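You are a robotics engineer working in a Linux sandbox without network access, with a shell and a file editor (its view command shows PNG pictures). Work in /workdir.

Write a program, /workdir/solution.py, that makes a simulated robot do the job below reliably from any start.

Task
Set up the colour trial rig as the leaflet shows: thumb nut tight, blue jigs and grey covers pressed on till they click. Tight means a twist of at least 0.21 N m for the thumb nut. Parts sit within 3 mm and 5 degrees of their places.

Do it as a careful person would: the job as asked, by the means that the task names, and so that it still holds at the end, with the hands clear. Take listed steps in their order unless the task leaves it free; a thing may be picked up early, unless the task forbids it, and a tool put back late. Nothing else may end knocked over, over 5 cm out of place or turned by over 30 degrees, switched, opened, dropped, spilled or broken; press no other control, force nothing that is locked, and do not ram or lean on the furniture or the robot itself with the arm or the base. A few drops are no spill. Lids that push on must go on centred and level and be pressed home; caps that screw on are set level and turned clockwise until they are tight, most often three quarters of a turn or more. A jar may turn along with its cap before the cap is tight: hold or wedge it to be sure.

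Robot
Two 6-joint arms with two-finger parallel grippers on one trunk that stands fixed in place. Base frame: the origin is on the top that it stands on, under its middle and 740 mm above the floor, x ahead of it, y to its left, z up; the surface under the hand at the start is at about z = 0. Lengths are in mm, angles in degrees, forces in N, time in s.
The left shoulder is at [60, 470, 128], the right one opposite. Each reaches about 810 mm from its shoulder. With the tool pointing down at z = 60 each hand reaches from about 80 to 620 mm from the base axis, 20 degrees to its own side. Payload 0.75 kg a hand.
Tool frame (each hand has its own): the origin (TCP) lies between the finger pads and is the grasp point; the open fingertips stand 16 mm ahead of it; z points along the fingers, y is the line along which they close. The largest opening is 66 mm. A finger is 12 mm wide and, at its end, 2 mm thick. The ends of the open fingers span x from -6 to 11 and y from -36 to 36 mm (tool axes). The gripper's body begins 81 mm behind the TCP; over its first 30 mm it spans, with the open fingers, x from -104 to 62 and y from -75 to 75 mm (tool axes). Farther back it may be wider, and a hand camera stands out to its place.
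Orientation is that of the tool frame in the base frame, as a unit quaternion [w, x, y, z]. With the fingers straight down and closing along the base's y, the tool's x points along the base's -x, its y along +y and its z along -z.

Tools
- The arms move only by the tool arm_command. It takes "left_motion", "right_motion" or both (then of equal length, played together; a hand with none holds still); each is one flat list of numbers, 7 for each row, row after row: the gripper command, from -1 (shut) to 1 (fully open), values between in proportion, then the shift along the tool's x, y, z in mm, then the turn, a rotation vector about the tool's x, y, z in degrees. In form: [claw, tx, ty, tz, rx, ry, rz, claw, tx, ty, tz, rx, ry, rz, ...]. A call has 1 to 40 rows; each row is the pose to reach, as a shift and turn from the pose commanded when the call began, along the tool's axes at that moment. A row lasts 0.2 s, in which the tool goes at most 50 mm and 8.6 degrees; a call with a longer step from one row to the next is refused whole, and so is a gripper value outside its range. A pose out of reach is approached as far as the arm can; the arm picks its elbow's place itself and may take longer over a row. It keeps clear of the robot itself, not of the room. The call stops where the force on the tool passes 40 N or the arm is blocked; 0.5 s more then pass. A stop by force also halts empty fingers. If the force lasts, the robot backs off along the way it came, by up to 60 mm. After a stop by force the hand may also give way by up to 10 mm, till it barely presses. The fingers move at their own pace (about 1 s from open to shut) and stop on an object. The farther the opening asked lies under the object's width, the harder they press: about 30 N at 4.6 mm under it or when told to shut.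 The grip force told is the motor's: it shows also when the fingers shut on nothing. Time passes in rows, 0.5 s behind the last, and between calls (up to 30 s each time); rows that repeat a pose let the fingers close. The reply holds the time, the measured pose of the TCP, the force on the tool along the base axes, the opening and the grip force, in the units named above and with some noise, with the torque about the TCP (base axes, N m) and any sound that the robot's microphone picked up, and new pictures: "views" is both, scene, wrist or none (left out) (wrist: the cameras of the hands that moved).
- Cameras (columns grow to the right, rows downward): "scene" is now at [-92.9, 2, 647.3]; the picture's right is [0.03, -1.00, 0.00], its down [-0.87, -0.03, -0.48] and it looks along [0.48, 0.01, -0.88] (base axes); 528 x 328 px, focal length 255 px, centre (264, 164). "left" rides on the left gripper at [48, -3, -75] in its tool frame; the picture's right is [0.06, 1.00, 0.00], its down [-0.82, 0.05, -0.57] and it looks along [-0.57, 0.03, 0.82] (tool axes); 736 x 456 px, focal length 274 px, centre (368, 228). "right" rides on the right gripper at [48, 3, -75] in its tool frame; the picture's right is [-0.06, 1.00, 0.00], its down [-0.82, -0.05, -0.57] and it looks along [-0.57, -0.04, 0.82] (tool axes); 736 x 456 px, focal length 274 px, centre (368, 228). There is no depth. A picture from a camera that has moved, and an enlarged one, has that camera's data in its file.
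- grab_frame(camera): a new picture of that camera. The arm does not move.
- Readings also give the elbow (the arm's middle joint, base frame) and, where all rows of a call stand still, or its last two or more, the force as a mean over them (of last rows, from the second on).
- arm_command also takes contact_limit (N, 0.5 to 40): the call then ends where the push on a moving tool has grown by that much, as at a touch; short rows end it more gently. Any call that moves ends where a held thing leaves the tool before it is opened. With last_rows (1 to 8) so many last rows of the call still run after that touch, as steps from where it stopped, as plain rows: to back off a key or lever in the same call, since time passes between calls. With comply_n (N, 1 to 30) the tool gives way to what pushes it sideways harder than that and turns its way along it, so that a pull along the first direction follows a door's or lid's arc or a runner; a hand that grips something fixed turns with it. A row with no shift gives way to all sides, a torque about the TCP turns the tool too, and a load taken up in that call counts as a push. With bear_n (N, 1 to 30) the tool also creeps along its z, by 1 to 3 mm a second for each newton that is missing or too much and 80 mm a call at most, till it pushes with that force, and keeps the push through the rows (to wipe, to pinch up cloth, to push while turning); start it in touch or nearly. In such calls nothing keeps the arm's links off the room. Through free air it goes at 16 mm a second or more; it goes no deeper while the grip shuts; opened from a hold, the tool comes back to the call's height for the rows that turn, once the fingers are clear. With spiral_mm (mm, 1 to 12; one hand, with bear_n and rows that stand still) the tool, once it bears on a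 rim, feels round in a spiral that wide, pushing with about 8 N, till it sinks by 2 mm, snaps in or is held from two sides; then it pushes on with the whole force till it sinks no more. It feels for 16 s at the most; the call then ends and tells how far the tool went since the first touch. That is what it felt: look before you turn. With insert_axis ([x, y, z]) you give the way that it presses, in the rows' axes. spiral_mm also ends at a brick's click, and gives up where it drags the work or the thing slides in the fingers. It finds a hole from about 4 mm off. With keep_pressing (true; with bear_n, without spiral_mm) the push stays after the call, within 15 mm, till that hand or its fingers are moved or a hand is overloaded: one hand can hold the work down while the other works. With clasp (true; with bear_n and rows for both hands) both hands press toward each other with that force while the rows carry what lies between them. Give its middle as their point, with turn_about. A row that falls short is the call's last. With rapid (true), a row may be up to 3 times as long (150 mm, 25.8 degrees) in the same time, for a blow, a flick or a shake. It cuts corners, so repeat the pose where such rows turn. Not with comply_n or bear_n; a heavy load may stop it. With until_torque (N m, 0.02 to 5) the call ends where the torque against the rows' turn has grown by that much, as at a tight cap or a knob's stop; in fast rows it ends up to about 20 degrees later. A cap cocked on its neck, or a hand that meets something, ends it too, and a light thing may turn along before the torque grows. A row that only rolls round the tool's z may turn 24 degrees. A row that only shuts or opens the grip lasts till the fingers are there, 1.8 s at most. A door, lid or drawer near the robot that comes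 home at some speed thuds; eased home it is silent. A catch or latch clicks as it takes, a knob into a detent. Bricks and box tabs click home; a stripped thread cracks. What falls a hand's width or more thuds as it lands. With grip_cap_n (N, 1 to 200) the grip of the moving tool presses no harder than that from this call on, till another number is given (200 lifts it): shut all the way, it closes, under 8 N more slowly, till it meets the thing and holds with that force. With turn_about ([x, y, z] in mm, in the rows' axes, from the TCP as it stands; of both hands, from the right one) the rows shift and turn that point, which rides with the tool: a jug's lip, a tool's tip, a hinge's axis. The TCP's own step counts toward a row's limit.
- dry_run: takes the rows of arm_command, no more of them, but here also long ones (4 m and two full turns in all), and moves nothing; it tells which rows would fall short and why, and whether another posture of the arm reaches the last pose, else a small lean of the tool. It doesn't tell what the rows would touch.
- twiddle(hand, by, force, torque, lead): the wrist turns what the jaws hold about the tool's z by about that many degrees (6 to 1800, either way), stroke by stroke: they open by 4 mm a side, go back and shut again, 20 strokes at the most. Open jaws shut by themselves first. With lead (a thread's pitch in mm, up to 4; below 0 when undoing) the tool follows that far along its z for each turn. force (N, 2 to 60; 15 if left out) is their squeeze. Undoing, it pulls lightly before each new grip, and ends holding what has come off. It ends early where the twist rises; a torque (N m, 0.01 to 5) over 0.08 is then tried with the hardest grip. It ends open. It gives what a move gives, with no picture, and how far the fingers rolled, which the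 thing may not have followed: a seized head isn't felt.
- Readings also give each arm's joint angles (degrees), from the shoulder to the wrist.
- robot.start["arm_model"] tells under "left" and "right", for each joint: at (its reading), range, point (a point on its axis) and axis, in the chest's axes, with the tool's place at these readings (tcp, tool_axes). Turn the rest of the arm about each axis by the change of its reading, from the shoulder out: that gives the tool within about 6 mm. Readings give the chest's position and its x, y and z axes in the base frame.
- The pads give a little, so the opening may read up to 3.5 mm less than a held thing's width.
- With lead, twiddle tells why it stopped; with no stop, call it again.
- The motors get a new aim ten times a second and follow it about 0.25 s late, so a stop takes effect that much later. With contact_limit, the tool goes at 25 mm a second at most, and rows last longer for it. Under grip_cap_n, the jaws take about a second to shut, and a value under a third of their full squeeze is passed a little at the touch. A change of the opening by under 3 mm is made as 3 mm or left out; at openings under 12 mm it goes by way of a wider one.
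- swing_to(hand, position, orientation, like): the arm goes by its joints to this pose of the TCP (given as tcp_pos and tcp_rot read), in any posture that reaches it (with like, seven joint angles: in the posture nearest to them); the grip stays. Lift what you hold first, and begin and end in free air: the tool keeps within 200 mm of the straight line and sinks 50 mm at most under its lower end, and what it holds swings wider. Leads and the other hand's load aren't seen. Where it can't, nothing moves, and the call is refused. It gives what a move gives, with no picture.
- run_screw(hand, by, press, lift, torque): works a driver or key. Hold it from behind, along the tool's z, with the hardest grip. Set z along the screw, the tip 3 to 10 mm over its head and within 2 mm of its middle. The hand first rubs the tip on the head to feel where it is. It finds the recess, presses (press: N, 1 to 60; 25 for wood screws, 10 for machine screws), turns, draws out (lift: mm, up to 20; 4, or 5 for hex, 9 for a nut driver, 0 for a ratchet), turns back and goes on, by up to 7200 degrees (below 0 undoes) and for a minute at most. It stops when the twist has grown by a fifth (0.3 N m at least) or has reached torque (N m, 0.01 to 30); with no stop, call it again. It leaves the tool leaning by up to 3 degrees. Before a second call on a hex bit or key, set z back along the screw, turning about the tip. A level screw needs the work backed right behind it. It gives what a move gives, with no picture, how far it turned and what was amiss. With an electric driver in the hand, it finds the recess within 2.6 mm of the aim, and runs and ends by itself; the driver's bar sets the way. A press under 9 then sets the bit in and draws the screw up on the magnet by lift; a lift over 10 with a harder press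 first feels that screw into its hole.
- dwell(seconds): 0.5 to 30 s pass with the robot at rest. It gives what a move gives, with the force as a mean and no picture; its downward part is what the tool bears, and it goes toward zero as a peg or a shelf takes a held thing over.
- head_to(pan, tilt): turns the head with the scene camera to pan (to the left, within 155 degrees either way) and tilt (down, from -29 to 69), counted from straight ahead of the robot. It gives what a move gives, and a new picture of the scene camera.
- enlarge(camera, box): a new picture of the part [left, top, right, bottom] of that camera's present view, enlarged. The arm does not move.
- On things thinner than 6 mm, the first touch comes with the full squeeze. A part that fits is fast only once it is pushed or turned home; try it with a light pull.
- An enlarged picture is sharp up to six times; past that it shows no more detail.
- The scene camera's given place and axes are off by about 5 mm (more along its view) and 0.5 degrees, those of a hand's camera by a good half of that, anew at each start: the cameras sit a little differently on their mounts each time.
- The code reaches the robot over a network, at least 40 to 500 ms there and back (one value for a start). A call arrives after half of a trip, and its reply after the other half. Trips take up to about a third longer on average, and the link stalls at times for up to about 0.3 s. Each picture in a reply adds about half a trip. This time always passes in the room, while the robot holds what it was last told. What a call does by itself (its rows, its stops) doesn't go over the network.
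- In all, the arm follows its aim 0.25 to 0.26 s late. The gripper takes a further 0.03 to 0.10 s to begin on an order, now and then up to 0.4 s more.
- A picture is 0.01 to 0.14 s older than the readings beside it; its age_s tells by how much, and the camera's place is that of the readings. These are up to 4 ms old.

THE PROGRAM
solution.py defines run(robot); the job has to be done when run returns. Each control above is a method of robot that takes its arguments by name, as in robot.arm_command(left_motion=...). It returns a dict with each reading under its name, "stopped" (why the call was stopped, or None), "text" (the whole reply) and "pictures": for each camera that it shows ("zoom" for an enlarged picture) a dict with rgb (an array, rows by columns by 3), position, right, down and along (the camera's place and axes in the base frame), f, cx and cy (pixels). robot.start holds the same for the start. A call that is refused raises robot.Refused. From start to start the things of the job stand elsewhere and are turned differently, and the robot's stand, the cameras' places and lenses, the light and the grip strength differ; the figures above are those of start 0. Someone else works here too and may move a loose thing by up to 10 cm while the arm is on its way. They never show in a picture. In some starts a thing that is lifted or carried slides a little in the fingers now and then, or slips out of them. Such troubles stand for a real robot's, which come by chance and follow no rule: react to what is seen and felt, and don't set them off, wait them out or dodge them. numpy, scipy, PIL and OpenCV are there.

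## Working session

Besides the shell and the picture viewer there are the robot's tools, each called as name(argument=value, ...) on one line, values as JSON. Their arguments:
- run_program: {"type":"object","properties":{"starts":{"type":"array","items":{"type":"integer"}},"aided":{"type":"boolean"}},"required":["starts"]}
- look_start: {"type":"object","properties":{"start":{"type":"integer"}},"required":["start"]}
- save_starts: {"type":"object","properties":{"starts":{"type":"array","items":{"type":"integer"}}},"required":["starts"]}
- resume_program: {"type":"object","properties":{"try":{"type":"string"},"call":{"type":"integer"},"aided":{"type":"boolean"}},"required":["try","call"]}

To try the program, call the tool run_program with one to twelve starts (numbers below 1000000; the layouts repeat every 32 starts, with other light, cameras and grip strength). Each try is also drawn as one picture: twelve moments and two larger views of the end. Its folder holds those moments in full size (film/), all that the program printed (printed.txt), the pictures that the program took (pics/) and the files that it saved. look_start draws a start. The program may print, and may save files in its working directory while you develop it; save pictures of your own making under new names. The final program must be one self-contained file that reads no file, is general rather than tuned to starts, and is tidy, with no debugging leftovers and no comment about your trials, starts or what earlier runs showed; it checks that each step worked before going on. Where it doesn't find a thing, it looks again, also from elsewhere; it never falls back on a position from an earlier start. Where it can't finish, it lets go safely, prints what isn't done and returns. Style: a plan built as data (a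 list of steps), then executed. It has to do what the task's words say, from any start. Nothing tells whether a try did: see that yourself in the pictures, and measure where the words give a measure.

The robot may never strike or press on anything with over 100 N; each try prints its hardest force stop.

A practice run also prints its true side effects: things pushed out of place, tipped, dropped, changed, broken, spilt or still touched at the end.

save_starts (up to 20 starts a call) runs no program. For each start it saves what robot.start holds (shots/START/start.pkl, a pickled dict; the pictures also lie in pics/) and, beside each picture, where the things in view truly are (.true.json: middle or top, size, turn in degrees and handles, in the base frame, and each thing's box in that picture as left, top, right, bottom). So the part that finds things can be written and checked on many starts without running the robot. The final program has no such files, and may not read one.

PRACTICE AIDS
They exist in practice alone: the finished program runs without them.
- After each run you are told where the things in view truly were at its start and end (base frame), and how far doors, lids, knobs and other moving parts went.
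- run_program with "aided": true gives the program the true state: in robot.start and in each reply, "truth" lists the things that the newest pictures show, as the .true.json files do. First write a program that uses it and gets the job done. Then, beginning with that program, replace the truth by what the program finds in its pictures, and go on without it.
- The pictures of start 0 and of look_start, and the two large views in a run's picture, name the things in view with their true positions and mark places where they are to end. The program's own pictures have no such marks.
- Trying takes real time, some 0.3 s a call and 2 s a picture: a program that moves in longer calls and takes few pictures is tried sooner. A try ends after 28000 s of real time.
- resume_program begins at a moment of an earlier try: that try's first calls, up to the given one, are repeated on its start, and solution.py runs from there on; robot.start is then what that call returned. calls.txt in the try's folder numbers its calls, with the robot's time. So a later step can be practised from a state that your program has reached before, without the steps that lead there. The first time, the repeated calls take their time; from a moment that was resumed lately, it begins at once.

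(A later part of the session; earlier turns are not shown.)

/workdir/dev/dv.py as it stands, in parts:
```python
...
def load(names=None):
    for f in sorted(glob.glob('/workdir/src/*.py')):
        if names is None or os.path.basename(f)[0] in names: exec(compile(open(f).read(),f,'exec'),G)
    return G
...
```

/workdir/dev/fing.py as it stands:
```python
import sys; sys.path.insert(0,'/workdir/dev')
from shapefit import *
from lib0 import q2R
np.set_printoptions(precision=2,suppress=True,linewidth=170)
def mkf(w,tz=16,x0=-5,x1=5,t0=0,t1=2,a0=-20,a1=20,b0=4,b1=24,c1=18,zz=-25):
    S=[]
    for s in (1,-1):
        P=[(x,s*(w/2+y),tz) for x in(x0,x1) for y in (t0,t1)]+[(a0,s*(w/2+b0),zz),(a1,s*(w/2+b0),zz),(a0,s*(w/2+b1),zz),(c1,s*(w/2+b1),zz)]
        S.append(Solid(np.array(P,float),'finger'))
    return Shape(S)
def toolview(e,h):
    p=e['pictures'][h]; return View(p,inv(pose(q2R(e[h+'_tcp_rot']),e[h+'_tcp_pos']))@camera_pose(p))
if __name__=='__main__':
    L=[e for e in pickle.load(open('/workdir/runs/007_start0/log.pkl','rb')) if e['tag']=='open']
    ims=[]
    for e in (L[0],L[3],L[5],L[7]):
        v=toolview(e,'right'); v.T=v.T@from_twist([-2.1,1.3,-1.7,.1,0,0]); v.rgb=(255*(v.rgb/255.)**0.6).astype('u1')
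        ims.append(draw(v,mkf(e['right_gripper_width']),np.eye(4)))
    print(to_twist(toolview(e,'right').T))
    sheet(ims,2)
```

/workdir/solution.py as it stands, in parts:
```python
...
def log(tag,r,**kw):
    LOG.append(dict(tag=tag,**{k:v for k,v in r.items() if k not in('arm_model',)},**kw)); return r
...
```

```bash
cd /workdir; ls -la . src dev runs; wc -l src/* dev/*.py; cat src/a_geometry.py src/b_shapes.py
```

```text
.:
total 40
drwxr-xr-x  8 agent agent 4096 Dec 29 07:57 .
drwxr-xr-x 22 root  root  4096 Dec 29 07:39 ..
drwxr-xr-x  2 agent agent 4096 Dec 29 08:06 dev
drwxr-xr-x  2 agent agent 4096 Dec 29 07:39 pics
drwxr-xr-x  9 agent agent 4096 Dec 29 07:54 runs
drwxr-xr-x 26 agent agent 4096 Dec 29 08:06 shots
-rw-r--r--  1 agent agent 4951 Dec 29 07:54 solution.py
drwxr-xr-x  2 agent agent 4096 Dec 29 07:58 src
drwxr-xr-x  3 agent agent 4096 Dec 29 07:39 start0

dev:
total 48
drwxr-xr-x 2 agent agent 4096 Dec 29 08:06 .
drwxr-xr-x 8 agent agent 4096 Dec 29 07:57 ..
-rw-r--r-- 1 agent agent 2578 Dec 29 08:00 cal1.py
-rw-r--r-- 1 agent agent 1275 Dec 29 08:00 cal2.py
-rw-r--r-- 1 agent agent 2846 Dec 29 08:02 cal3.py
-rw-r--r-- 1 agent agent 1079 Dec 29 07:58 dv.py
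-rw-r--r-- 1 agent agent 1006 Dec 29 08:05 fing.py
-rw-r--r-- 1 agent agent 2041 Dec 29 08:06 fing2.py
-rw-r--r-- 1 agent agent 1368 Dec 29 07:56 gridhand.py
-rw-r--r-- 1 agent agent 3782 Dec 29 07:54 lib0.py
-rw-r--r-- 1 agent agent  955 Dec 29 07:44 mont.py
-rw-r--r-- 1 agent agent 1926 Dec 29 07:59 shapefit.py

runs:
total 36
drwxr-xr-x 9 agent agent 4096 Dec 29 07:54 .
drwxr-xr-x 8 agent agent 4096 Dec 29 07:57 ..
drwxr-xr-x 3 agent agent 4096 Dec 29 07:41 002_start1
drwxr-xr-x 4 agent agent 4096 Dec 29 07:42 003_start0
drwxr-xr-x 4 agent agent 4096 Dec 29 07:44 004_start0
drwxr-xr-x 4 agent agent 4096 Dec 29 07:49 005_start0
drwxr-xr-x 4 agent agent 4096 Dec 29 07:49 005_start3
drwxr-xr-x 4 agent agent 4096 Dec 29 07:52 006_start0
drwxr-xr-x 4 agent agent 4096 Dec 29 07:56 007_start0

src:
total 28
drwxr-xr-x 2 agent agent 4096 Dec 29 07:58 .
drwxr-xr-x 8 agent agent 4096 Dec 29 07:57 ..
-rw-r--r-- 1 agent agent 2042 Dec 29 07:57 a_geometry.py
-rw-r--r-- 1 agent agent 2827 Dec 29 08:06 b_shapes.py
-rw-r--r-- 1 agent agent 8784 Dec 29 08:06 d_vision.py
   90 src/a_geometry.py
   71 src/b_shapes.py
  183 src/d_vision.py
   43 dev/cal1.py
   20 dev/cal2.py
   52 dev/cal3.py
   21 dev/dv.py
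   20 dev/fing.py
   30 dev/fing2.py
   23 dev/gridhand.py
   70 dev/lib0.py
   17 dev/mont.py
   30 dev/shapefit.py
  670 total
import cv2
import numpy as np
from scipy import ndimage
from scipy.spatial import ConvexHull, cKDTree
from scipy.spatial.transform import Rotation

# --------------------------------------------------------------------------
# Rigid transforms (4 x 4, mm and degrees)
# --------------------------------------------------------------------------

UP = np.array([0.0, 0.0, 1.0])


def pose(R=None, p=(0, 0, 0)):
    T = np.eye(4)
    if R is not None:
        T[:3, :3] = R
    T[:3, 3] = p
    return T


def shift(x=0.0, y=0.0, z=0.0):
    return pose(None, (x, y, z))


def _turn(degrees, i, j):
    c, s = np.cos(np.radians(degrees)), np.sin(np.radians(degrees))
    T = np.eye(4)
    T[i, i], T[i, j], T[j, i], T[j, j] = c, -s, s, c
    return T


def rx(degrees):
    return _turn(degrees, 1, 2)


def ry(degrees):
    return _turn(degrees, 2, 0)


def rz(degrees):
    return _turn(degrees, 0, 1)


def inv(T):
    return pose(T[:3, :3].T, -T[:3, :3].T @ T[:3, 3])


def apply(T, points):
    return np.asarray(points, float) @ T[:3, :3].T + T[:3, 3]


def from_twist(v):
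    """A shift v[:3] and a rotation vector v[3:] as a transform."""
    return pose(cv2.Rodrigues(np.radians(np.asarray(v[3:], float)))[0], v[:3])


def to_twist(T):
    return np.r_[T[:3, 3], Rotation.from_matrix(T[:3, :3]).as_rotvec(degrees=True)]


def unit(v):
    v = np.asarray(v, float)
    return v / np.maximum(np.linalg.norm(v, axis=-1, keepdims=True), 1e-9)


def wrap(degrees, period=360.0):
    return (degrees + period / 2) % period - period / 2


def heading(v):
    return float(np.degrees(np.arctan2(v[1], v[0])))


def angle_between(a, b):
    return float(np.degrees(np.arccos(np.clip(unit(a) @ unit(b), -1, 1))))


def swing(a, b):
    """The smallest rotation that takes direction a to direction b."""
    return from_twist(np.r_[0, 0, 0, unit(np.cross(a, b)) * angle_between(a, b)])


def about(point, T):
    """The transform T, carried out about a point."""
    return shift(*point) @ T @ shift(*-np.asarray(point, float))


DOWN = ry(180)

# --------------------------------------------------------------------------
# Shapes: unions of convex solids, with the curves that show on them
# --------------------------------------------------------------------------


class Solid:
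    """A convex body. Its tag names its material."""

    def __init__(self, points, tag):
        hull = ConvexHull(points)
        self.points = np.asarray(points, float)[hull.vertices]
        self.planes = np.unique(np.round(hull.equations, 5), axis=0)
        self.centre = (self.points.min(0) + self.points.max(0)) / 2
        self.radius = np.linalg.norm(self.points - self.centre, axis=1).max()
        self.tag = tag

    def entry(self, eye, rays):
        """How far along each unit ray the body begins (inf where it is missed)."""
        out = np.full(len(rays), np.inf)
        to_centre = self.centre - eye
        near = to_centre @ to_centre - (rays @ to_centre) ** 2 < self.radius ** 2
        if near.any():
            slope = rays[near] @ self.planes[:, :3].T
            slope[np.abs(slope) < 1e-9] = 1e-9
            t = -(self.planes[:, :3] @ eye + self.planes[:, 3]) / slope
            first = np.where(slope < 0, t, 0).max(1)
            last = np.where(slope > 0, t, np.inf).min(1)
            out[near] = np.where(first < last, first, np.inf)
        return out


class Shape:
    def __init__(self, solids, curves=()):
        self.solids, self.curves = list(solids), list(curves)
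        self.points = np.vstack([s.points for s in self.solids] + self.curves)
        self.centre = (self.points.min(0) + self.points.max(0)) / 2
        self.radius = np.linalg.norm(self.points - self.centre, axis=1).max()

    def entry(self, T, eye, rays):
        """Distance to the shape at pose T along world rays, and the solid that is met."""
        eye, rays = apply(inv(T), eye), rays @ T[:3, :3]
        t = np.array([s.entry(eye, rays) for s in self.solids] + [np.full(len(rays), np.inf)])
        return t.min(0), t.argmin(0)


def ring(radius, z, at=(0, 0), n=32):
    a = np.arange(n) * 2 * np.pi / n
    return np.c_[at[0] + radius * np.cos(a), at[1] + radius * np.sin(a), np.full(n, float(z))]


def turned(profile, tag, at=(0, 0), n=32):
    """A convex body of revolution from (radius, height) pairs."""
    return Solid(np.vstack([ring(r, z, at, n) for r, z in profile]), tag)


def corners(x, y, z):
    return np.array([(a, b, c) for a in x for b in y for c in z], float)


def box(x, y, z, tag):
    return Solid(corners(x, y, z), tag)


def bevelled(half, z, bevel, tag):
    b, (low, high) = half - bevel, z
    inner = (low + bevel, high - bevel)
    return Solid(np.vstack([corners((-half, half), (-b, b), inner),
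                            corners((-b, b), (-half, half), inner),
                            corners((-b, b), (-b, b), z)]), tag)
```

```bash
cd /workdir; cat src/d_vision.py; cat dev/dv.py; cat dev/lib0.py
```

```text
# --------------------------------------------------------------------------
# Pictures, and fitting shapes to their edges
# --------------------------------------------------------------------------


def camera_pose(picture):
    axes = np.c_[picture["right"], picture["down"], picture["along"]]
    return pose(Rotation.from_matrix(axes).as_matrix(), picture["position"])


class View:
    """A picture with the pose T of its camera; screens are (shape, pose) pairs that hide things."""

    def __init__(self, picture, T):
        self.rgb = np.ascontiguousarray(picture["rgb"][..., :3])
        self.f, self.c = float(picture["f"]), np.array([picture["cx"], picture["cy"]], float)
        self.size = np.array(self.rgb.shape[1::-1])
        self.T = T
        self.blocked = np.zeros(self.rgb.shape[:2], bool)
        self.screens = []
        self.smooth = cv2.GaussianBlur(self.rgb.astype(np.float32), (0, 0), 0.8)
        self.level = cv2.GaussianBlur(self.smooth.mean(2), (0, 0), 6) + 20

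    @property
    def eye(self):
        return self.T[:3, 3]

    def project(self, points):
        q = (np.asarray(points, float) - self.eye) @ self.T[:3, :3]
        return self.c + self.f * q[..., :2] / np.maximum(q[..., 2:], 1.0)

    def depth(self, points):
        return (np.asarray(points, float) - self.eye) @ self.T[:3, 2]

    def rays(self, pixels):
        d = (np.asarray(pixels, float) - self.c) / self.f
        return unit(np.concatenate([d, np.ones_like(d[..., :1])], -1) @ self.T[:3, :3].T)

    def on_level(self, pixels, z):
        d = self.rays(pixels)
        return self.eye + d * ((z - self.eye[2]) / np.minimum(d[..., 2:], -1e-3))

    def shows(self, pixels, border=2):
        ok = np.all((pixels > border) & (pixels < self.size - border), -1)
        i = np.clip(pixels, 0, self.size - 1).astype(int)
        return ok & ~self.blocked[i[..., 1], i[..., 0]]

    def sample(self, image, pixels):
        p = np.asarray(pixels, np.float32) - 0.5
        grid = p.reshape(-1, p.shape[-2], 2) if p.ndim > 2 else p[None]
        out = cv2.remap(image, grid, None, cv2.INTER_LINEAR, borderMode=cv2.BORDER_REPLICATE)
        return out.reshape(p.shape[:-1] + image.shape[2:])


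def colour_of(rgb):
    """Logarithmic brightness, red over green and blue over green."""
    r, g, b = cv2.split(np.log(cv2.GaussianBlur(rgb.astype(np.float32), (0, 0), 0.8) + 14))
    return cv2.merge([(r + g + b) / 3, r - g, b - g])


def outline(shape, T, view, spacing, others=()):
    """Points of the shape's visible edges (its own frame), their normals in the picture,
    and the materials on their inner and outer sides."""
    eye = apply(inv(T), view.eye)
    loops = []
    for solid in shape.solids:
        world = apply(T, solid.points)
        if view.depth(world).min() > 8:
            order = cv2.convexHull(view.project(world).astype(np.float32), returnPoints=False)[:, 0]
            loops.append((solid.points[np.r_[order, order[0]]], solid))
    loops += [(curve, None) for curve in shape.curves if view.depth(apply(T, curve)).min() > 8]
    points, normals, owners = [], [], []
    for line, solid in loops:
        uv = view.project(apply(T, line))
        run = np.r_[0, np.cumsum(np.linalg.norm(np.diff(uv, axis=0), axis=1))]
        at = np.arange(spacing / 2, min(run[-1], 4000), spacing)
        k = np.clip(np.searchsorted(run, at) - 1, 0, len(line) - 2)
        part = ((at - run[k]) / np.maximum(run[k + 1] - run[k], 1e-9))[:, None]
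        along = unit(uv[k + 1] - uv[k])
        points.append(line[k] * (1 - part) + line[k + 1] * part)
        normals.append(np.c_[along[:, 1], -along[:, 0]])
        owners += [solid.tag if solid else "curve"] * len(at)
    if not owners:
        return np.zeros((0, 3)), np.zeros((0, 2)), np.zeros(0, str), np.zeros(0, str)
    points, normals, owners = np.vstack(points), np.vstack(normals), np.array(owners)
    uv = view.project(apply(T, points))
    keep = view.shows(uv)
    points, normals, owners, uv = points[keep], normals[keep], owners[keep], uv[keep]
    distance = np.linalg.norm(points - eye, axis=1)
    beside = view.rays(uv + normals * (0.25 * view.f / distance)[:, None])
    reach, met = shape.entry(T, view.eye, beside)
    behind = np.where(np.isfinite(reach), np.array([s.tag for s in shape.solids] + [""])[met], "")
    seam = (reach < distance + 1.5) & (behind == owners)
    keep = (reach > distance - 1.5) & ~seam
    for other, place in list(others) + view.screens:
        keep &= other.entry(place, view.eye, beside)[0] > distance - 1.5
    return points[keep], normals[keep], owners[keep], behind[keep]


CONTRAST = np.array([[1 / 3, 2, 0], [1 / 3, -2, -2], [1 / 3, 0, 2]], np.float32)


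def edge_profiles(view, uv, normals, reach):
    """The colour step at each pixel along the normals, from -reach to reach."""
    steps = np.arange(-reach - 1, reach + 2)
    pixels = uv[:, None] + steps[None, :, None] * normals[:, None]
    colours = view.sample(view.smooth, pixels) @ CONTRAST
    clear = view.shows(pixels, 1)
    gain = (clear[:, 2:] & clear[:, :-2]) / view.sample(view.level, pixels[:, 1:-1])
    return (colours[:, 2:] - colours[:, :-2]) * gain[..., None]


def nearest_edges(strength, spread):
    """For each profile the offset and strength of its likeliest edge."""
    reach = strength.shape[1] // 2
    offsets = np.arange(1 - reach, reach)
    left, mid, right = strength[:, :-2], strength[:, 1:-1], strength[:, 2:]
    merit = np.where((mid >= left) & (mid > right), mid / (mid + 0.25), 0) * np.exp(-0.5 * (offsets / spread) ** 2)
    k = merit.argmax(1)
    rows = np.arange(len(k))
    a, b, c = left[rows, k], mid[rows, k], right[rows, k]
    fine = np.clip(0.5 * (a - c) / np.minimum(a - 2 * b + c, -1e-6), -0.5, 0.5)
    return offsets[k] + fine, np.where(merit[rows, k] > 0, b, 0)


def pixel_jacobian(view, world, normals, frame):
    """How far edge points move along their normals for a twist (mm, degrees) given in a frame."""
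    q = (world - view.eye) @ view.T[:3, :3]
    g = np.c_[normals, -(normals * q[:, :2]).sum(1) / q[:, 2]] * (view.f / q[:, 2:])
    g = g @ view.T[:3, :3].T @ frame[:3, :3]
    return np.c_[g, np.radians(np.cross(apply(inv(frame), world), g))]


class Fit:
    """A pose found in pictures: support is the share of its outline that lies on edges."""

    def __init__(self, T, support, count, information):
        self.T, self.support, self.count, self.information = T, support, count, information


def fit(shape, start, views, sigma, reaches=(10, 6, 4, 3, 3), prior=None, others=(), spacing=4.0):
    """Refines a pose. sigma bounds the twist, in the shape's own frame, away from the prior pose."""
    prior = start if prior is None else prior
    stiffness = np.diag(1 / np.square(np.maximum(sigma, 1e-3)))
    T, information, hits = start, np.zeros((6, 6)), np.zeros(0)
    for reach in reaches:
        rows, gaps, weights = [], [], []
        for view in views:
            points, normals, inner, outer = outline(shape, T, view, spacing, others)
            if len(points) == 0:
                continue
            world = apply(T, points)
            steps = edge_profiles(view, view.project(world), normals, reach)
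            gap, strength = nearest_edges(np.linalg.norm(steps, axis=2), 0.6 * reach)
            rows.append(pixel_jacobian(view, world, normals, T))
            gaps.append(gap)
            weights.append(np.clip((strength - 0.03) / 0.12, 0, 1))
        if not rows:
            return Fit(T, 0.0, 0, np.zeros((6, 6)))
        J, gap, weight = np.vstack(rows), np.concatenate(gaps), np.concatenate(weights)
        away, step = to_twist(inv(prior) @ T), np.zeros(6)
        for scale in np.geomspace(0.6 * reach, max(0.15 * reach, 0.6), 6):
            w = weight / (1 + ((gap - J @ step) / scale) ** 2) ** 2
            information = J.T @ (J * w[:, None]) / 2
            step = np.linalg.solve(information + stiffness, J.T @ (w * gap) / 2 - stiffness @ away)
        T = T @ from_twist(step)
        hits = weight * (np.abs(gap - J @ step) < 1.3)
    return Fit(T, float(hits.mean()), len(hits), information)


def best_offset(shape, T, view, reach, others=()):
    """The shift in pixels that lays the shape's outline best on the picture's edges."""
    points, normals, _, _ = outline(shape, T, view, 5.0, others)
    if len(points) < 10:
        return np.zeros(2)
    uv = view.project(apply(T, points))
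    steps = np.clip(np.linalg.norm(edge_profiles(view, uv, normals, int(1.5 * reach) + 1), axis=2), 0, 0.25)
    steps = ndimage.gaussian_filter1d(steps, 1.5, axis=1)
    grid = np.mgrid[-reach:reach + 1, -reach:reach + 1].reshape(2, -1).T
    k = np.rint(grid @ normals.T).astype(int) + steps.shape[1] // 2
    return grid[steps[np.arange(len(uv)), k].sum(1).argmax()].astype(float)


import pickle,sys,glob,os,time
G={}
def load(names=None):
    for f in sorted(glob.glob('/workdir/src/*.py')):
        if names is None or os.path.basename(f)[0] in names: exec(compile(open(f).read(),f,'exec'),G)
    return G
def draw(view,shape,T,im=None,col=(0,255,0),k=1,others=()):
    cv2=G['cv2']; np=G['np']
    if im is None: im=cv2.resize(view.rgb,None,fx=k,fy=k,interpolation=cv2.INTER_CUBIC)
    P,n,a,b=G['outline'](shape,T,view,3.0/k,others)
    for u,v in view.project(G['apply'](T,P))*k: im[int(v),int(u)]=col
    return im
def sheet(ims,cols,out='/tmp/m1.png',scale=1.0):
    cv2=G['cv2']; np=G['np']
    h=max(i.shape[0] for i in ims); w=max(i.shape[1] for i in ims)
    M=np.zeros((h*((len(ims)+cols-1)//cols),w*cols,3),'u1')
    for k,i in enumerate(ims): M[(k//cols)*h:(k//cols)*h+i.shape[0],(k%cols)*w:(k%cols)*w+i.shape[1]]=i
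    if scale!=1: M=cv2.resize(M,None,fx=scale,fy=scale,interpolation=cv2.INTER_AREA)
    cv2.imwrite(out,M[...,::-1])
def text(im,s,at=(3,14),col=(255,255,0)):
    G['cv2'].putText(im,s,at,0,0.45,col,1,G['cv2'].LINE_AA); return im
import numpy as np, pickle
from scipy.spatial.transform import Rotation as Rot
def q2R(q): return Rot.from_quat([q[1],q[2],q[3],q[0]]).as_matrix()
def R2q(R):
    q=Rot.from_matrix(R).as_quat(); return [float(q[3]),float(q[0]),float(q[1]),float(q[2])]
DOWN=np.diag([-1.,1,-1])
def Rz(a): return Rot.from_euler('z',a,degrees=True).as_matrix()
def Ry(a): return Rot.from_euler('y',a,degrees=True).as_matrix()
def Rx(a): return Rot.from_euler('x',a,degrees=True).as_matrix()
SIDE={'right':1,'left':-1}
LO=np.array([-175,-104,2,-175,-105,-175.]); HI=np.array([175,70,178,175,126,175.])
def fk(hand,q):
    s=SIDE[hand]; p=np.array([60,-470.*s,128]); R=Rz(s*q[0])@Ry(q[1])
    p=p+R@[59.55,0,300]; R=R@Ry(q[2]); p=p+R@[0,0,300]
    R=R@Rz(s*q[3])@Ry(q[4])@Rz(s*q[5])
    return p+R@[0,0,199.7],R
def ik(hand,p,R,near=None):
    s=SIDE[hand]; w=np.array(p,float)-R[:,2]*199.7-[60,-470.*s,128]
    a=np.degrees(np.arctan2(w[1],w[0])); r=np.hypot(w[0],w[1]); d=np.hypot(r,w[2])
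    l1=np.hypot(59.55,300); b=np.degrees(np.arctan2(59.55,300))
    c=(d*d-l1*l1-300**2)/(2*l1*300)
    if abs(c)>1: return None
    e=np.degrees(np.arccos(c))
    q1=np.degrees(np.arctan2(r,w[2]))-np.degrees(np.arctan2(300*np.sin(np.radians(e)),l1+300*c))-b
    q2=e+b
    M=(Rz(a)@Ry(q1+q2)).T@R
    q4=np.degrees(np.arccos(np.clip(M[2,2],-1,1))); q3=np.degrees(np.arctan2(M[1,2],M[0,2])); q5=np.degrees(np.arctan2(M[2,1],-M[2,0]))
    return np.array([s*a,q1,q2,s*q3,q4,s*q5])
def okq(q,m=3): return q is not None and np.all(q>LO+m) and np.all(q<HI-m)
LOG=[]
def log(tag,r,**kw):
    LOG.append(dict(tag=tag,**{k:v for k,v in r.items() if k not in('arm_model',)},**kw)); return r
def save(): pickle.dump(LOG,open('log.pkl','wb'))
class Arm:
    def __init__(s,robot,hand):
        s.robot=robot; s.hand=hand; s.g=1.0; s.sync(robot.start)
    def sync(s,r):
        s.p=np.array(r[s.hand+'_tcp_pos']); s.R=q2R(r[s.hand+'_tcp_rot'])
    def play(s,poses,g=None,tag='',**kw):
        g=s.g if g is None else g
        for k in range(0,len(poses),40):
            rows=[]; ch=poses[k:k+40]
            for p,R in ch: rows+=[g,*(s.R.T@(p-s.p)),*Rot.from_matrix(s.R.T@R).as_rotvec(degrees=True)]
            r=s.robot.arm_command(**{s.hand+'_motion':[float(x) for x in rows]},**(kw if k+40>=len(poses) else {}))
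            s.p,s.R=ch[-1]; s.g=g
            log(tag,r,cmd=(s.p,s.R),hand=s.hand)
            if r['stopped'] or 'out of reach' in r['text']:
                print('STOP',tag,r['stopped'],[l for l in r['text'].split('\n') if 'reach' in l]); s.sync(r); break
        return r
    def go(s,p,R=None,g=None,step=40,astep=8,hold=0,**kw):
        R=s.R if R is None else R; p=np.array(p,float)
        rv=Rot.from_matrix(s.R.T@R).as_rotvec(degrees=True)
        n=max(1,int(np.ceil(max(np.linalg.norm(p-s.p)/step,np.linalg.norm(rv)/astep))))
        poses=[(s.p+(p-s.p)*i/n,s.R@Rot.from_rotvec(rv*i/n,degrees=True).as_matrix()) for i in range(1,n+1)]
        return s.play(poses+[poses[-1]]*hold,g,**kw)
    def goj(s,p,R,g=None,hold=0,**kw):
        q0=ik(s.hand,s.p,s.R); q1=ik(s.hand,p,R)
        n=1
        while True:
            P=[fk(s.hand,q0+(q1-q0)*i/n) for i in range(n+1)]
            if all(np.linalg.norm(a[0]-b[0])<45 and Rot.from_matrix(a[1].T@b[1]).magnitude()<np.radians(8.2) for a,b in zip(P,P[1:])): break
            n+=1
        return s.play(P[1:]+[P[-1]]*hold,g,**kw)
def proj(cam,P):
    d=np.array(P)-cam['position']; z=d@cam['along']
    return cam['cx']+cam['f']*(d@cam['right'])/z, cam['cy']+cam['f']*(d@cam['down'])/z, cam['f']/z
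def zoom(robot,name,cam,P,half,tag):
    u,v,s=proj(cam,P); H,W=cam['rgb'].shape[:2]; a=max(half*s,W/12); b=a*H/W
    u=np.clip(u,a,W-a); v=np.clip(v,b,H-b)
    return log(tag,robot.enlarge(camera=name,box=[int(u-a),int(v-b),int(u+a),int(v+b)]))
```

```bash
cd /workdir; ls start0/pics pics | head -40; ls runs/006_start0 runs/006_start0/pics | head -80; cat dev/shapefit.py dev/cal3.py dev/fing2.py dev/mont.py; cat shots/0/pics/*scene*.true.json | head -c 2500
```

```text
pics:

start0/pics:
000_left.json
000_left.png
000_right.json
000_right.png
000_scene.json
000_scene.png
runs/006_start0:
calls.txt
film
film.png
log.pkl
pics
printed.txt
solution.py

runs/006_start0/pics:
000_left.json
000_left.png
000_right.json
000_right.png
000_scene.json
000_scene.png
004_scene.json
004_scene.png
005_zoom.json
005_zoom.png
006_zoom.json
006_zoom.png
007_zoom.json
007_zoom.png
009_right.json
009_right.png
011_zoom.json
011_zoom.png
012_zoom.json
012_zoom.png
013_zoom.json
013_zoom.png
015_right.json
015_right.png
016_zoom.json
016_zoom.png
017_zoom.json
017_zoom.png
021_right.json
021_right.png
022_zoom.json
022_zoom.png
026_right.json
026_right.png
027_zoom.json
027_zoom.png
031_right.json
031_right.png
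032_zoom.json
032_zoom.png
036_right.json
036_right.png
037_zoom.json
037_zoom.png
041_right.json
041_right.png
042_zoom.json
042_zoom.png
046_right.json
046_right.png
047_zoom.json
047_zoom.png
051_right.json
051_right.png
052_zoom.json
052_zoom.png
056_right.json
056_right.png
057_zoom.json
057_zoom.png
061_right.json
061_right.png
062_zoom.json
062_zoom.png
065_right.json
065_right.png
067_zoom.json
067_zoom.png
070_right.json
070_right.png
import sys; sys.path.insert(0,'/workdir/dev')
from dv import *; globals().update(load('abd'))
def refine(mk,par,items,sigma,free=None,iters=4,reach=4,spacing=3.0,psig=3.0,verbose=True):
    """items: list of [T,[views]]; joint Gauss-Newton over shape parameters and poses."""
    names=list(free or par)
    for it in range(iters):
        S=mk(**par); S2=[mk(**{**par,n:par[n]+0.3}) for n in names]
        H=np.eye(len(names))/psig**2; g=np.zeros(len(names)); sup=[]
        for item in items:
            F=fit(S,item[0],item[1],sigma,(reach,3,3),spacing=spacing); item[0]=T=F.T; sup.append(F.support)
            Js=[];gs=[];ws=[]
            for v in item[1]:
                P,n,_,_=outline(S,T,v,spacing)
                if len(P)<5: continue
                W=apply(T,P); uv=v.project(W)
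                gap,s=nearest_edges(np.linalg.norm(edge_profiles(v,uv,n,reach),axis=2),0.6*reach)
                w=np.clip((s-0.03)/0.12,0,1)/(1+(gap/(0.35*reach))**2)**2
                D=np.zeros((len(P),len(names)))
                for k,s2 in enumerate(S2):
                    P2,n2,_,_=outline(s2,T,v,1.0); u2=v.project(apply(T,P2))
                    d,j=cKDTree(np.c_[u2,n2*6]).query(np.c_[uv,n*6]); x=((u2[j]-uv)*n2[j]).sum(1)
                    D[:,k]=np.where(d<2.5+0.5*v.f/np.linalg.norm(W-v.eye,axis=1),x,0)/0.3
                Js.append(np.c_[D,pixel_jacobian(v,W,n,T)]); gs.append(gap); ws.append(w)
            J=np.vstack(Js); gp=np.concatenate(gs); w=np.concatenate(ws); A=J.T@(J*w[:,None]); b=J.T@(w*gp); m=len(names)
            Ap=np.linalg.inv(A[m:,m:]+np.diag(1/np.square(np.maximum(sigma,1e-3))))
            H+=A[:m,:m]-A[:m,m:]@Ap@A[m:,:m]; g+=b[:m]-A[:m,m:]@Ap@b[m:]
        d=np.clip(np.linalg.solve(H,g)*1.3,-1.5,1.5)
        for k,n in enumerate(names): par[n]=round(float(par[n]+d[k]),2)
        if verbose: print(round(float(np.mean(sup)),3),{n:par[n] for n in names},flush=True)
    return par
import sys; sys.path.insert(0,'/workdir/dev')
from dv import *; globals().update(load('abd'))
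from scipy.optimize import least_squares
np.set_printoptions(precision=2,suppress=True,linewidth=170)
SIDE={'right':1,'left':-1}
def frames(h,q,E=None):
    s=SIDE[h]; out=[]; T=shift(60,-470*s,128)
    links=[np.eye(4),np.eye(4),shift(59.55,0,300),shift(0,0,200),shift(0,0,100),shift(0,0,104.7)]
    for i in range(6):
        T=T@links[i]
        if E is not None: T=T@from_twist(E[i])
        T=T@([rz,ry,ry,rz,ry,rz][i](q[i]*[s,1,1,s,1,s][i])); out.append(T)
    return out,T@shift(0,0,95)
M=[(1,(20,0,200),0.8),(2,(0,0,100),0.65),(3,(0,0,50),0.4),(4,(0,0,40),0.08),(5,(-15,0,10),0.55)]
def torque(h,q):
    F,_=frames(h,q); s=SIDE[h]; t=np.zeros(6); V=np.zeros((6,3))
    for j in range(6):
        ax=F[j][:3,[2,1,1,2,1,2][j]]*[s,1,1,s,1,s][j]
        for k,c,m in M:
            if k>=j: V[j]+=np.cross(apply(F[k],c)-F[j][:3,3],[0,0,-9.81*m])/1000
        t[j]=V[j]@ax
    return t,V
D=pickle.load(open('/tmp/cal1.pkl','rb'))
for st in D:
  TB,res=D[st]
  for h in SIDE:
    R=[r for r in res if r['hand']==h and r['F']['support']>0.72]
    mount=[inv(frames(h,r['q'])[1])@r['Tread'] for r in R]; C=mount[0]@from_twist(np.mean([to_twist(inv(mount[0])@m) for m in mount],0))
    tq=np.array([torque(h,r['q'])[0] for r in R])
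    import lib0
    lag=np.array([lib0.ik(h,*r['cmd'])-r['q'] for r in R])
    if st==0 and h=='right': print('tq',tq.mean(0),tq.std(0),'lag',lag.mean(0),lag.std(0))
    for name,use in [('off',[]),('off+comp',[0])]:
        def feats(i): 
            q=R[i]['q']; return np.array([tq[i]/[9,9,6,1,1.5,.3],np.tanh(tq[i]/[1,.3,.3,.05,.05,.02]),np.tanh(lag[i]/0.1),(q-[50,30,50,0,90,0])/60,np.sin(np.radians(q)),np.cos(np.radians(q))])[use]
        FE=[feats(i) for i in range(len(R))]
        def resid(x,raw=False):
            out=[]
            for i,r in enumerate(R):
                dq=x[:6]+((x[18:].reshape(-1,6)*FE[i]).sum(0) if use else 0)
                Tt=frames(h,r['q']+dq)[1]; Tc=Tt@inv(frames(h,r['q'])[1])@r['Tread']@from_twist(x[6:12])
                a=TB@from_twist(x[12:18]); b=Tc@inv(r['Ttrue'])@TB
                e=to_twist(inv(a)@b)
                out.append(e if raw else e/[.5,.5,.5,.2,.2,.2])
            if raw: return np.array(out)
            return np.r_[np.ravel(out),x[:6]/3,x[6:12]/[2,2,2,.3,.3,.3],x[12:18]/[6,6,6,.5,.5,.7],x[18:]/1.5]
        s=least_squares(resid,np.zeros(18+6*len(use)),loss='cauchy')
        print(st,h,name,len(R),'rms',resid(s.x,True).std(0))
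        if h=='left' and name=='off':
            for r,e,t in zip(R,resid(s.x,True),tq):
                if np.abs(e[:3]).max()>0.6: print('      ',r['q'].round(),e,round(r['F']['support'],2),r['F']['count'],t[3:])
        if 1: print('   off',s.x[:6],'cam',s.x[6:12],'base',s.x[12:18]); print(s.x[18:].reshape(-1,6))
import sys; sys.path.insert(0,'/workdir/dev')
from fing import *
from scipy.optimize import least_squares
def mk(w,x):
    A=(x[0],x[1],-8);B=(x[2],x[3],x[4]);C=(x[2],x[5],x[4]);D=(x[6],x[7],x[8]);E=(x[9],x[10],-35)
    P=np.array([A,B,C,D,E],float)+[0,w/2,0]
    return [P,P*[1,-1,1]]
L=[e for e in pickle.load(open('/workdir/runs/007_start0/log.pkl','rb')) if e['tag']=='open'][:7]
V=[toolview(e,'right') for e in L]; T0=V[0].T@from_twist([-2.1,1.3,-1.7,.1,0,0])
x=np.array([13,15,7.5,2,16,0,-5,0,16,-23,5,0,0.])
def pts(w,x): return np.vstack([np.linspace(a,b,n,endpoint=False)+(b-a)/n/2 for P in mk(w,x) for a,b,n in zip(P,P[1:],(16,2,8,24))]),np.vstack([np.tile(b-a,(n,1)) for P in mk(w,x) for a,b,n in zip(P,P[1:],(16,2,8,24))])
for reach in (10,8,6,4,3,3):
    obs=[]
    for e,v in zip(L,V):
        v.T=shift(0,x[11],0)@rz(x[12])@T0; P,t=pts(e['right_gripper_width'],x); uv=v.project(P); a=unit(v.project(P+t*0.01)-uv); n=np.c_[a[:,1],-a[:,0]]
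        gap,s=nearest_edges(np.linalg.norm(edge_profiles(v,uv,n,reach),axis=2),0.6*reach); obs.append((uv+n*gap[:,None],n,np.clip(s/0.3,0,1)))
    x0=x.copy()
    def res(x):
        out=[]
        for e,v,(t,n,w) in zip(L,V,obs):
            v.T=shift(0,x[11],0)@rz(x[12])@T0; out.append(w*((v.project(pts(e['right_gripper_width'],x)[0])-t)*n).sum(1))
        return np.r_[np.concatenate(out),(x-x0)/2]
    r=least_squares(res,x,loss='cauchy',f_scale=0.2*reach); x=r.x; print(x,np.median(np.abs(r.fun)))
S=Shape([],mk(66,x)); out=[]
for d in sorted(glob.glob('/workdir/shots/*')):
    s=pickle.load(open(d+'/start.pkl','rb'))
    for h in('left','right'):
        v=toolview(s,h); o=best_offset(S,np.eye(4),v,20); c=v.project([0,0,10.]); T=shift(*(v.rays(c+o)-v.rays(c))*98)
        F=fit(S,T,[v],[4,4,4,.2,.2,.2],(10,8,6,4,3,3),prior=np.eye(4)); out.append([*to_twist(F.T),F.support,*to_twist(v.T)])
out=np.array(out); print(out[:6,:7]); print('mean',out[:,:7].mean(0),'std',out[:,:7].std(0),'min sup',out[:,6].min()); print(out[::2,7:].mean(0),out[1::2,7:].mean(0),out[::2,7:].std(0))
import sys
from PIL import Image, ImageDraw
def mont(files,out,cols=2,rot=False,scale=1.0):
    ims=[Image.open(f).convert('RGB') for f in files]
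    if rot: ims=[i.rotate(180) for i in ims]
    if scale!=1: ims=[i.resize((int(i.width*scale),int(i.height*scale)),Image.LANCZOS) for i in ims]
    w=max(i.width for i in ims); h=max(i.height for i in ims)
    rows=(len(ims)+cols-1)//cols
    M=Image.new('RGB',(w*cols,h*rows))
    d=ImageDraw.Draw(M)
    for k,i in enumerate(ims):
        M.paste(i,((k%cols)*w,(k//cols)*h)); d.text(((k%cols)*w+3,(k//cols)*h+3),files[k].split('/')[-1],fill=(255,255,0))
    M.save(out)
if __name__=='__main__':
    import argparse
    a=argparse.ArgumentParser(); a.add_argument('files',nargs='+'); a.add_argument('-o',default='/tmp/m.png'); a.add_argument('-c',type=int,default=2); a.add_argument('-r',action='store_true'); a.add_argument('-s',type=float,default=1.0)
    a=a.parse_args(); mont(a.files,a.o,a.c,a.r,a.s)
{"time_s": 0.0, "things": [{"name": "drive wheel", "centre": [228.0, 205.0, 12.0], "size": [71.0, 71.0, 24.0], "yaw": -20.0, "tilt": 0, "foot_top_z": [0.0, 24.0], "box": [182, 162, 209, 186]}, {"name": "spray shield", "centre": [435.0, 223.0, 10.0], "size": [160.0, 160.0, 19.0], "yaw": -2.0, "tilt": 0, "foot_top_z": [0.0, 19.0], "box": [170, 97, 228, 139]}, {"name": "wheel spindle", "centre": [300.0, 390.0, 41.0], "size": [48.0, 48.0, 81.0], "yaw": 118.0, "tilt": 0, "foot_top_z": [0.0, 81.0], "box": [124, 135, 146, 159]}, {"name": "drip cone", "centre": [469.0, -65.0, 10.0], "size": [38.0, 36.0, 20.0], "yaw": -49.0, "tilt": 0, "foot_top_z": [0.0, 20.0], "box": [283, 104, 295, 115]}, {"name": "wheel spindle", "centre": [138.0, 262.0, 41.0], "size": [48.0, 48.0, 81.0], "yaw": -170.0, "tilt": 0, "foot_top_z": [0.0, 81.0], "box": [158, 192, 179, 213]}, {"name": "drip cone", "centre": [160.0, -61.0, 10.0], "size": [38.0, 36.0, 20.0], "yaw": 20.0, "tilt": 0, "foot_top_z": [0.0, 20.0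], "box": [284, 192, 298, 206]}, {"name": "wheel spindle", "centre": [109.0, 98.0, 41.0], "size": [48.0, 48.0, 81.0], "yaw": -74.0, "tilt": 0, "foot_top_z": [0.0, 81.0], "box": [220, 205, 239, 225]}, {"name": "drip cone", "centre": [350.0, -211.0, 10.0], "size": [38.0, 36.0, 20.0], "yaw": 166.0, "tilt": 0, "foot_top_z": [0.0, 20.0], "box": [331, 134, 344, 147]}, {"name": "wheel spindle", "centre": [614.0, 316.0, 41.0], "size": [48.0, 48.0, 81.0], "yaw": 70.0, "tilt": 0, "foot_top_z": [0.0, 81.0], "box": [174, 58, 186, 82]}, {"name": "drip cone", "centre": [183.0, 88.0, 10.0], "size": [38.0, 36.0, 20.0], "yaw": -50.0, "tilt": 0, "foot_top_z": [0.0, 20.0], "box": [229, 183, 243, 197]}, {"name": "thumb nut", "centre": [212.0, 21.0, 8.0], "size": [30.0, 29.0, 15.0], "yaw": 163.0, "tilt": 0, "foot_top_z": [0.0, 15.0], "box": [255, 174, 266, 185]}, {"name": "trial jig", "centre": [504.0, 87.0, 8.0], "size": [66.0, 20.0, 100.0], "yaw": -43.0, "tilt": 87, "foot_top_z": [-4.0, 21.0], "box": [232, 91, 261, 114]}, {"name": "primed cover", "centre": [259.0, -108.0, 12.0], "size": [72.0, 25.0, 31.0], "yaw": -170.0, "tilt": 90, "foot_top_z": [0.0, 25.0], "box": [298, 152, 315, 178]}, {"name": "trial jig", "centre": [513.0, -449.0, 8.0], "size": [66.0, 20.0, 100.0], "yaw": 133.0, "tilt": 87, "foot_top_z": [-4.0, 21.0]}, {"name": "primed cover", "centre": [308.0, -461.0, 12.0], "size": [72.0, 25.0, 31.0], "yaw": 0.0, "tilt": 90, "foot_top_z": [0.0, 25.0], "box": [420, 153, 436, 165]}, {"name": "trial
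```

View /workdir/start0/pics/000_scene.png

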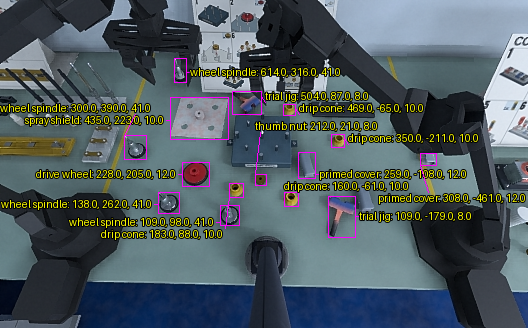

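```bash
cd /workdir; cat runs/006_start0/solution.py | tail -45; python3 -c "
import pickle
L=pickle.load(open('runs/006_start0/log.pkl','rb'))
for i,e in enumerate(L):
    if e['tag'] in('part','partz','sz','leaf') or e.get('pictures'): print(i,e['tag'],list(e.get('pictures',{})),end=' | ')
"; ls runs/003_start0/pics runs/004_start0/pics | grep png | tr '\n' ' '
```

```text
            P=[fk(s.hand,q0+(q1-q0)*i/n) for i in range(n+1)]
            if all(np.linalg.norm(a[0]-b[0])<45 and Rot.from_matrix(a[1].T@b[1]).magnitude()<np.radians(8.2) for a,b in zip(P,P[1:])): break
            n+=1
        return s.play(P[1:]+[P[-1]]*hold,g,**kw)
def proj(cam,P):
    d=np.array(P)-cam['position']; z=d@cam['along']
    return cam['cx']+cam['f']*(d@cam['right'])/z, cam['cy']+cam['f']*(d@cam['down'])/z, cam['f']/z
def zoom(robot,name,cam,P,half,tag):
    u,v,s=proj(cam,P); H,W=cam['rgb'].shape[:2]; a=max(half*s,W/12); b=a*H/W
    u=np.clip(u,a,W-a); v=np.clip(v,b,H-b)
    return log(tag,robot.enlarge(camera=name,box=[int(u-a),int(v-b),int(u+a),int(v+b)]))
def run(robot):
    import time
    t0=time.time()
    log('start',robot.start)
    L=Arm(robot,'left'); A=Arm(robot,'right')
    L.goj([200,520,300],DOWN); A.goj([200,-520,300],DOWN)
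    r=log('head',robot.head_to(pan=0,tilt=57)); cam=r['pictures']['scene']
    zoom(robot,'scene',cam,[125,-210,10],120,'sz')
    zoom(robot,'scene',cam,[228,205,10],120,'sz')
    zoom(robot,'scene',cam,[138,262,40],120,'sz')
    # leaflet
    A.goj([450,-150,230],Ry(-30)@DOWN)
    r=A.go([520,50,150],Ry(-35)@DOWN,views='wrist',hold=1,tag='leaf')
    for b in ([230,20,490,180],[250,130,490,280],[250,250,490,400]): log('leafz',robot.enlarge(camera='right',box=b))
    A.go([450,-150,230],Ry(-30)@DOWN)
    r=A.go([500,-70,250],Ry(-35)@DOWN,views='wrist',hold=1,tag='leaf')
    for b in ([280,100,460,210],[280,190,460,300]): log('leafz',robot.enlarge(camera='right',box=b))
    A.goj([300,-300,200],DOWN)
    for C,half in (([109,-179,10],75),([164,-255,12],60)):
        C=np.array(C,float)
        for yaw,tilt in [(0,30),(0,0),(0,-25),(60,-25),(120,-25),(180,-25),(-60,-25),(90,-45),(150,-45),(30,-45),(90,20),(-110,-10),(210,-25)]:
            R=Rz(yaw)@Ry(tilt)@DOWN
            along=R@np.array([-0.25,0,0.968])
            for dist in (170,200,230,260):
                p=C-along*dist-R@[48,0,-75]
                low=min((p+R@[x,y,z])[2] for x,y,z in [(0,0,16),(62,75,-81),(-104,75,-81),(75,0,-75),(75,0,-120)])
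                if low>45: break
            q=ik('right',p,R)
            if not okq(q,5) or q[4]<12 or abs(q[3])>150 or low<45 or min((p+R@[x,y,z])[0] for x,y,z in [(62,75,-81),(62,-75,-81),(60,0,-200)])<20: print('skip',yaw,tilt); continue
            up=np.array([0,0,80])
            A.goj(p+up,R); r=A.go(p,R,views='wrist',hold=1,tag='part')
            zoom(robot,'right',r['pictures']['right'],C,half,'partz')
            A.go(p+up,R)
    save(); print('real',time.time()-t0)
0 start ['scene', 'right', 'left'] | 3 head ['scene'] | 4 sz ['zoom'] | 5 sz ['zoom'] | 6 sz ['zoom'] | 8 leaf ['right'] | 9 leafz ['zoom'] | 10 leafz ['zoom'] | 11 leafz ['zoom'] | 13 leaf ['right'] | 14 leafz ['zoom'] | 15 leafz ['zoom'] | 18 part ['right'] | 19 partz ['zoom'] | 22 part ['right'] | 23 partz ['zoom'] | 26 part ['right'] | 27 partz ['zoom'] | 30 part ['right'] | 31 partz ['zoom'] | 34 part ['right'] | 35 partz ['zoom'] | 38 part ['right'] | 39 partz ['zoom'] | 42 part ['right'] | 43 partz ['zoom'] | 46 part ['right'] | 47 partz ['zoom'] | 50 part ['right'] | 51 partz ['zoom'] | 54 part ['right'] | 55 partz ['zoom'] | 58 part ['right'] | 59 partz ['zoom'] | 62 part ['right'] | 63 partz ['zoom'] | 66 part ['right'] | 67 partz ['zoom'] | 70 part ['right'] | 71 partz ['zoom'] | 74 part ['right'] | 75 partz ['zoom'] | 78 part ['right'] | 79 partz ['zoom'] | 82 part ['right'] | 83 partz ['zoom'] | 86 part ['right'] | 87 partz ['zoom'] | 000_left.png 000_right.png 000_scene.png 003_scene.png 004_zoom.png 005_scene.png 006_zoom.png 007_zoom.png 000_left.png 000_right.png 000_scene.png 003_scene.png 004_zoom.png 005_zoom.png 006_zoom.png 007_zoom.png 009_right.png 011_zoom.png 012_zoom.png 013_zoom.png 014_zoom.png 015_zoom.png 016_zoom.png 017_zoom.png 018_zoom.png 019_zoom.png 020_right.png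 021_zoom.png 022_right.png 024_right.png 025_right.png 026_right.png 028_right.png 029_right.png 031_left.png 032_left.png 033_left.png 
```

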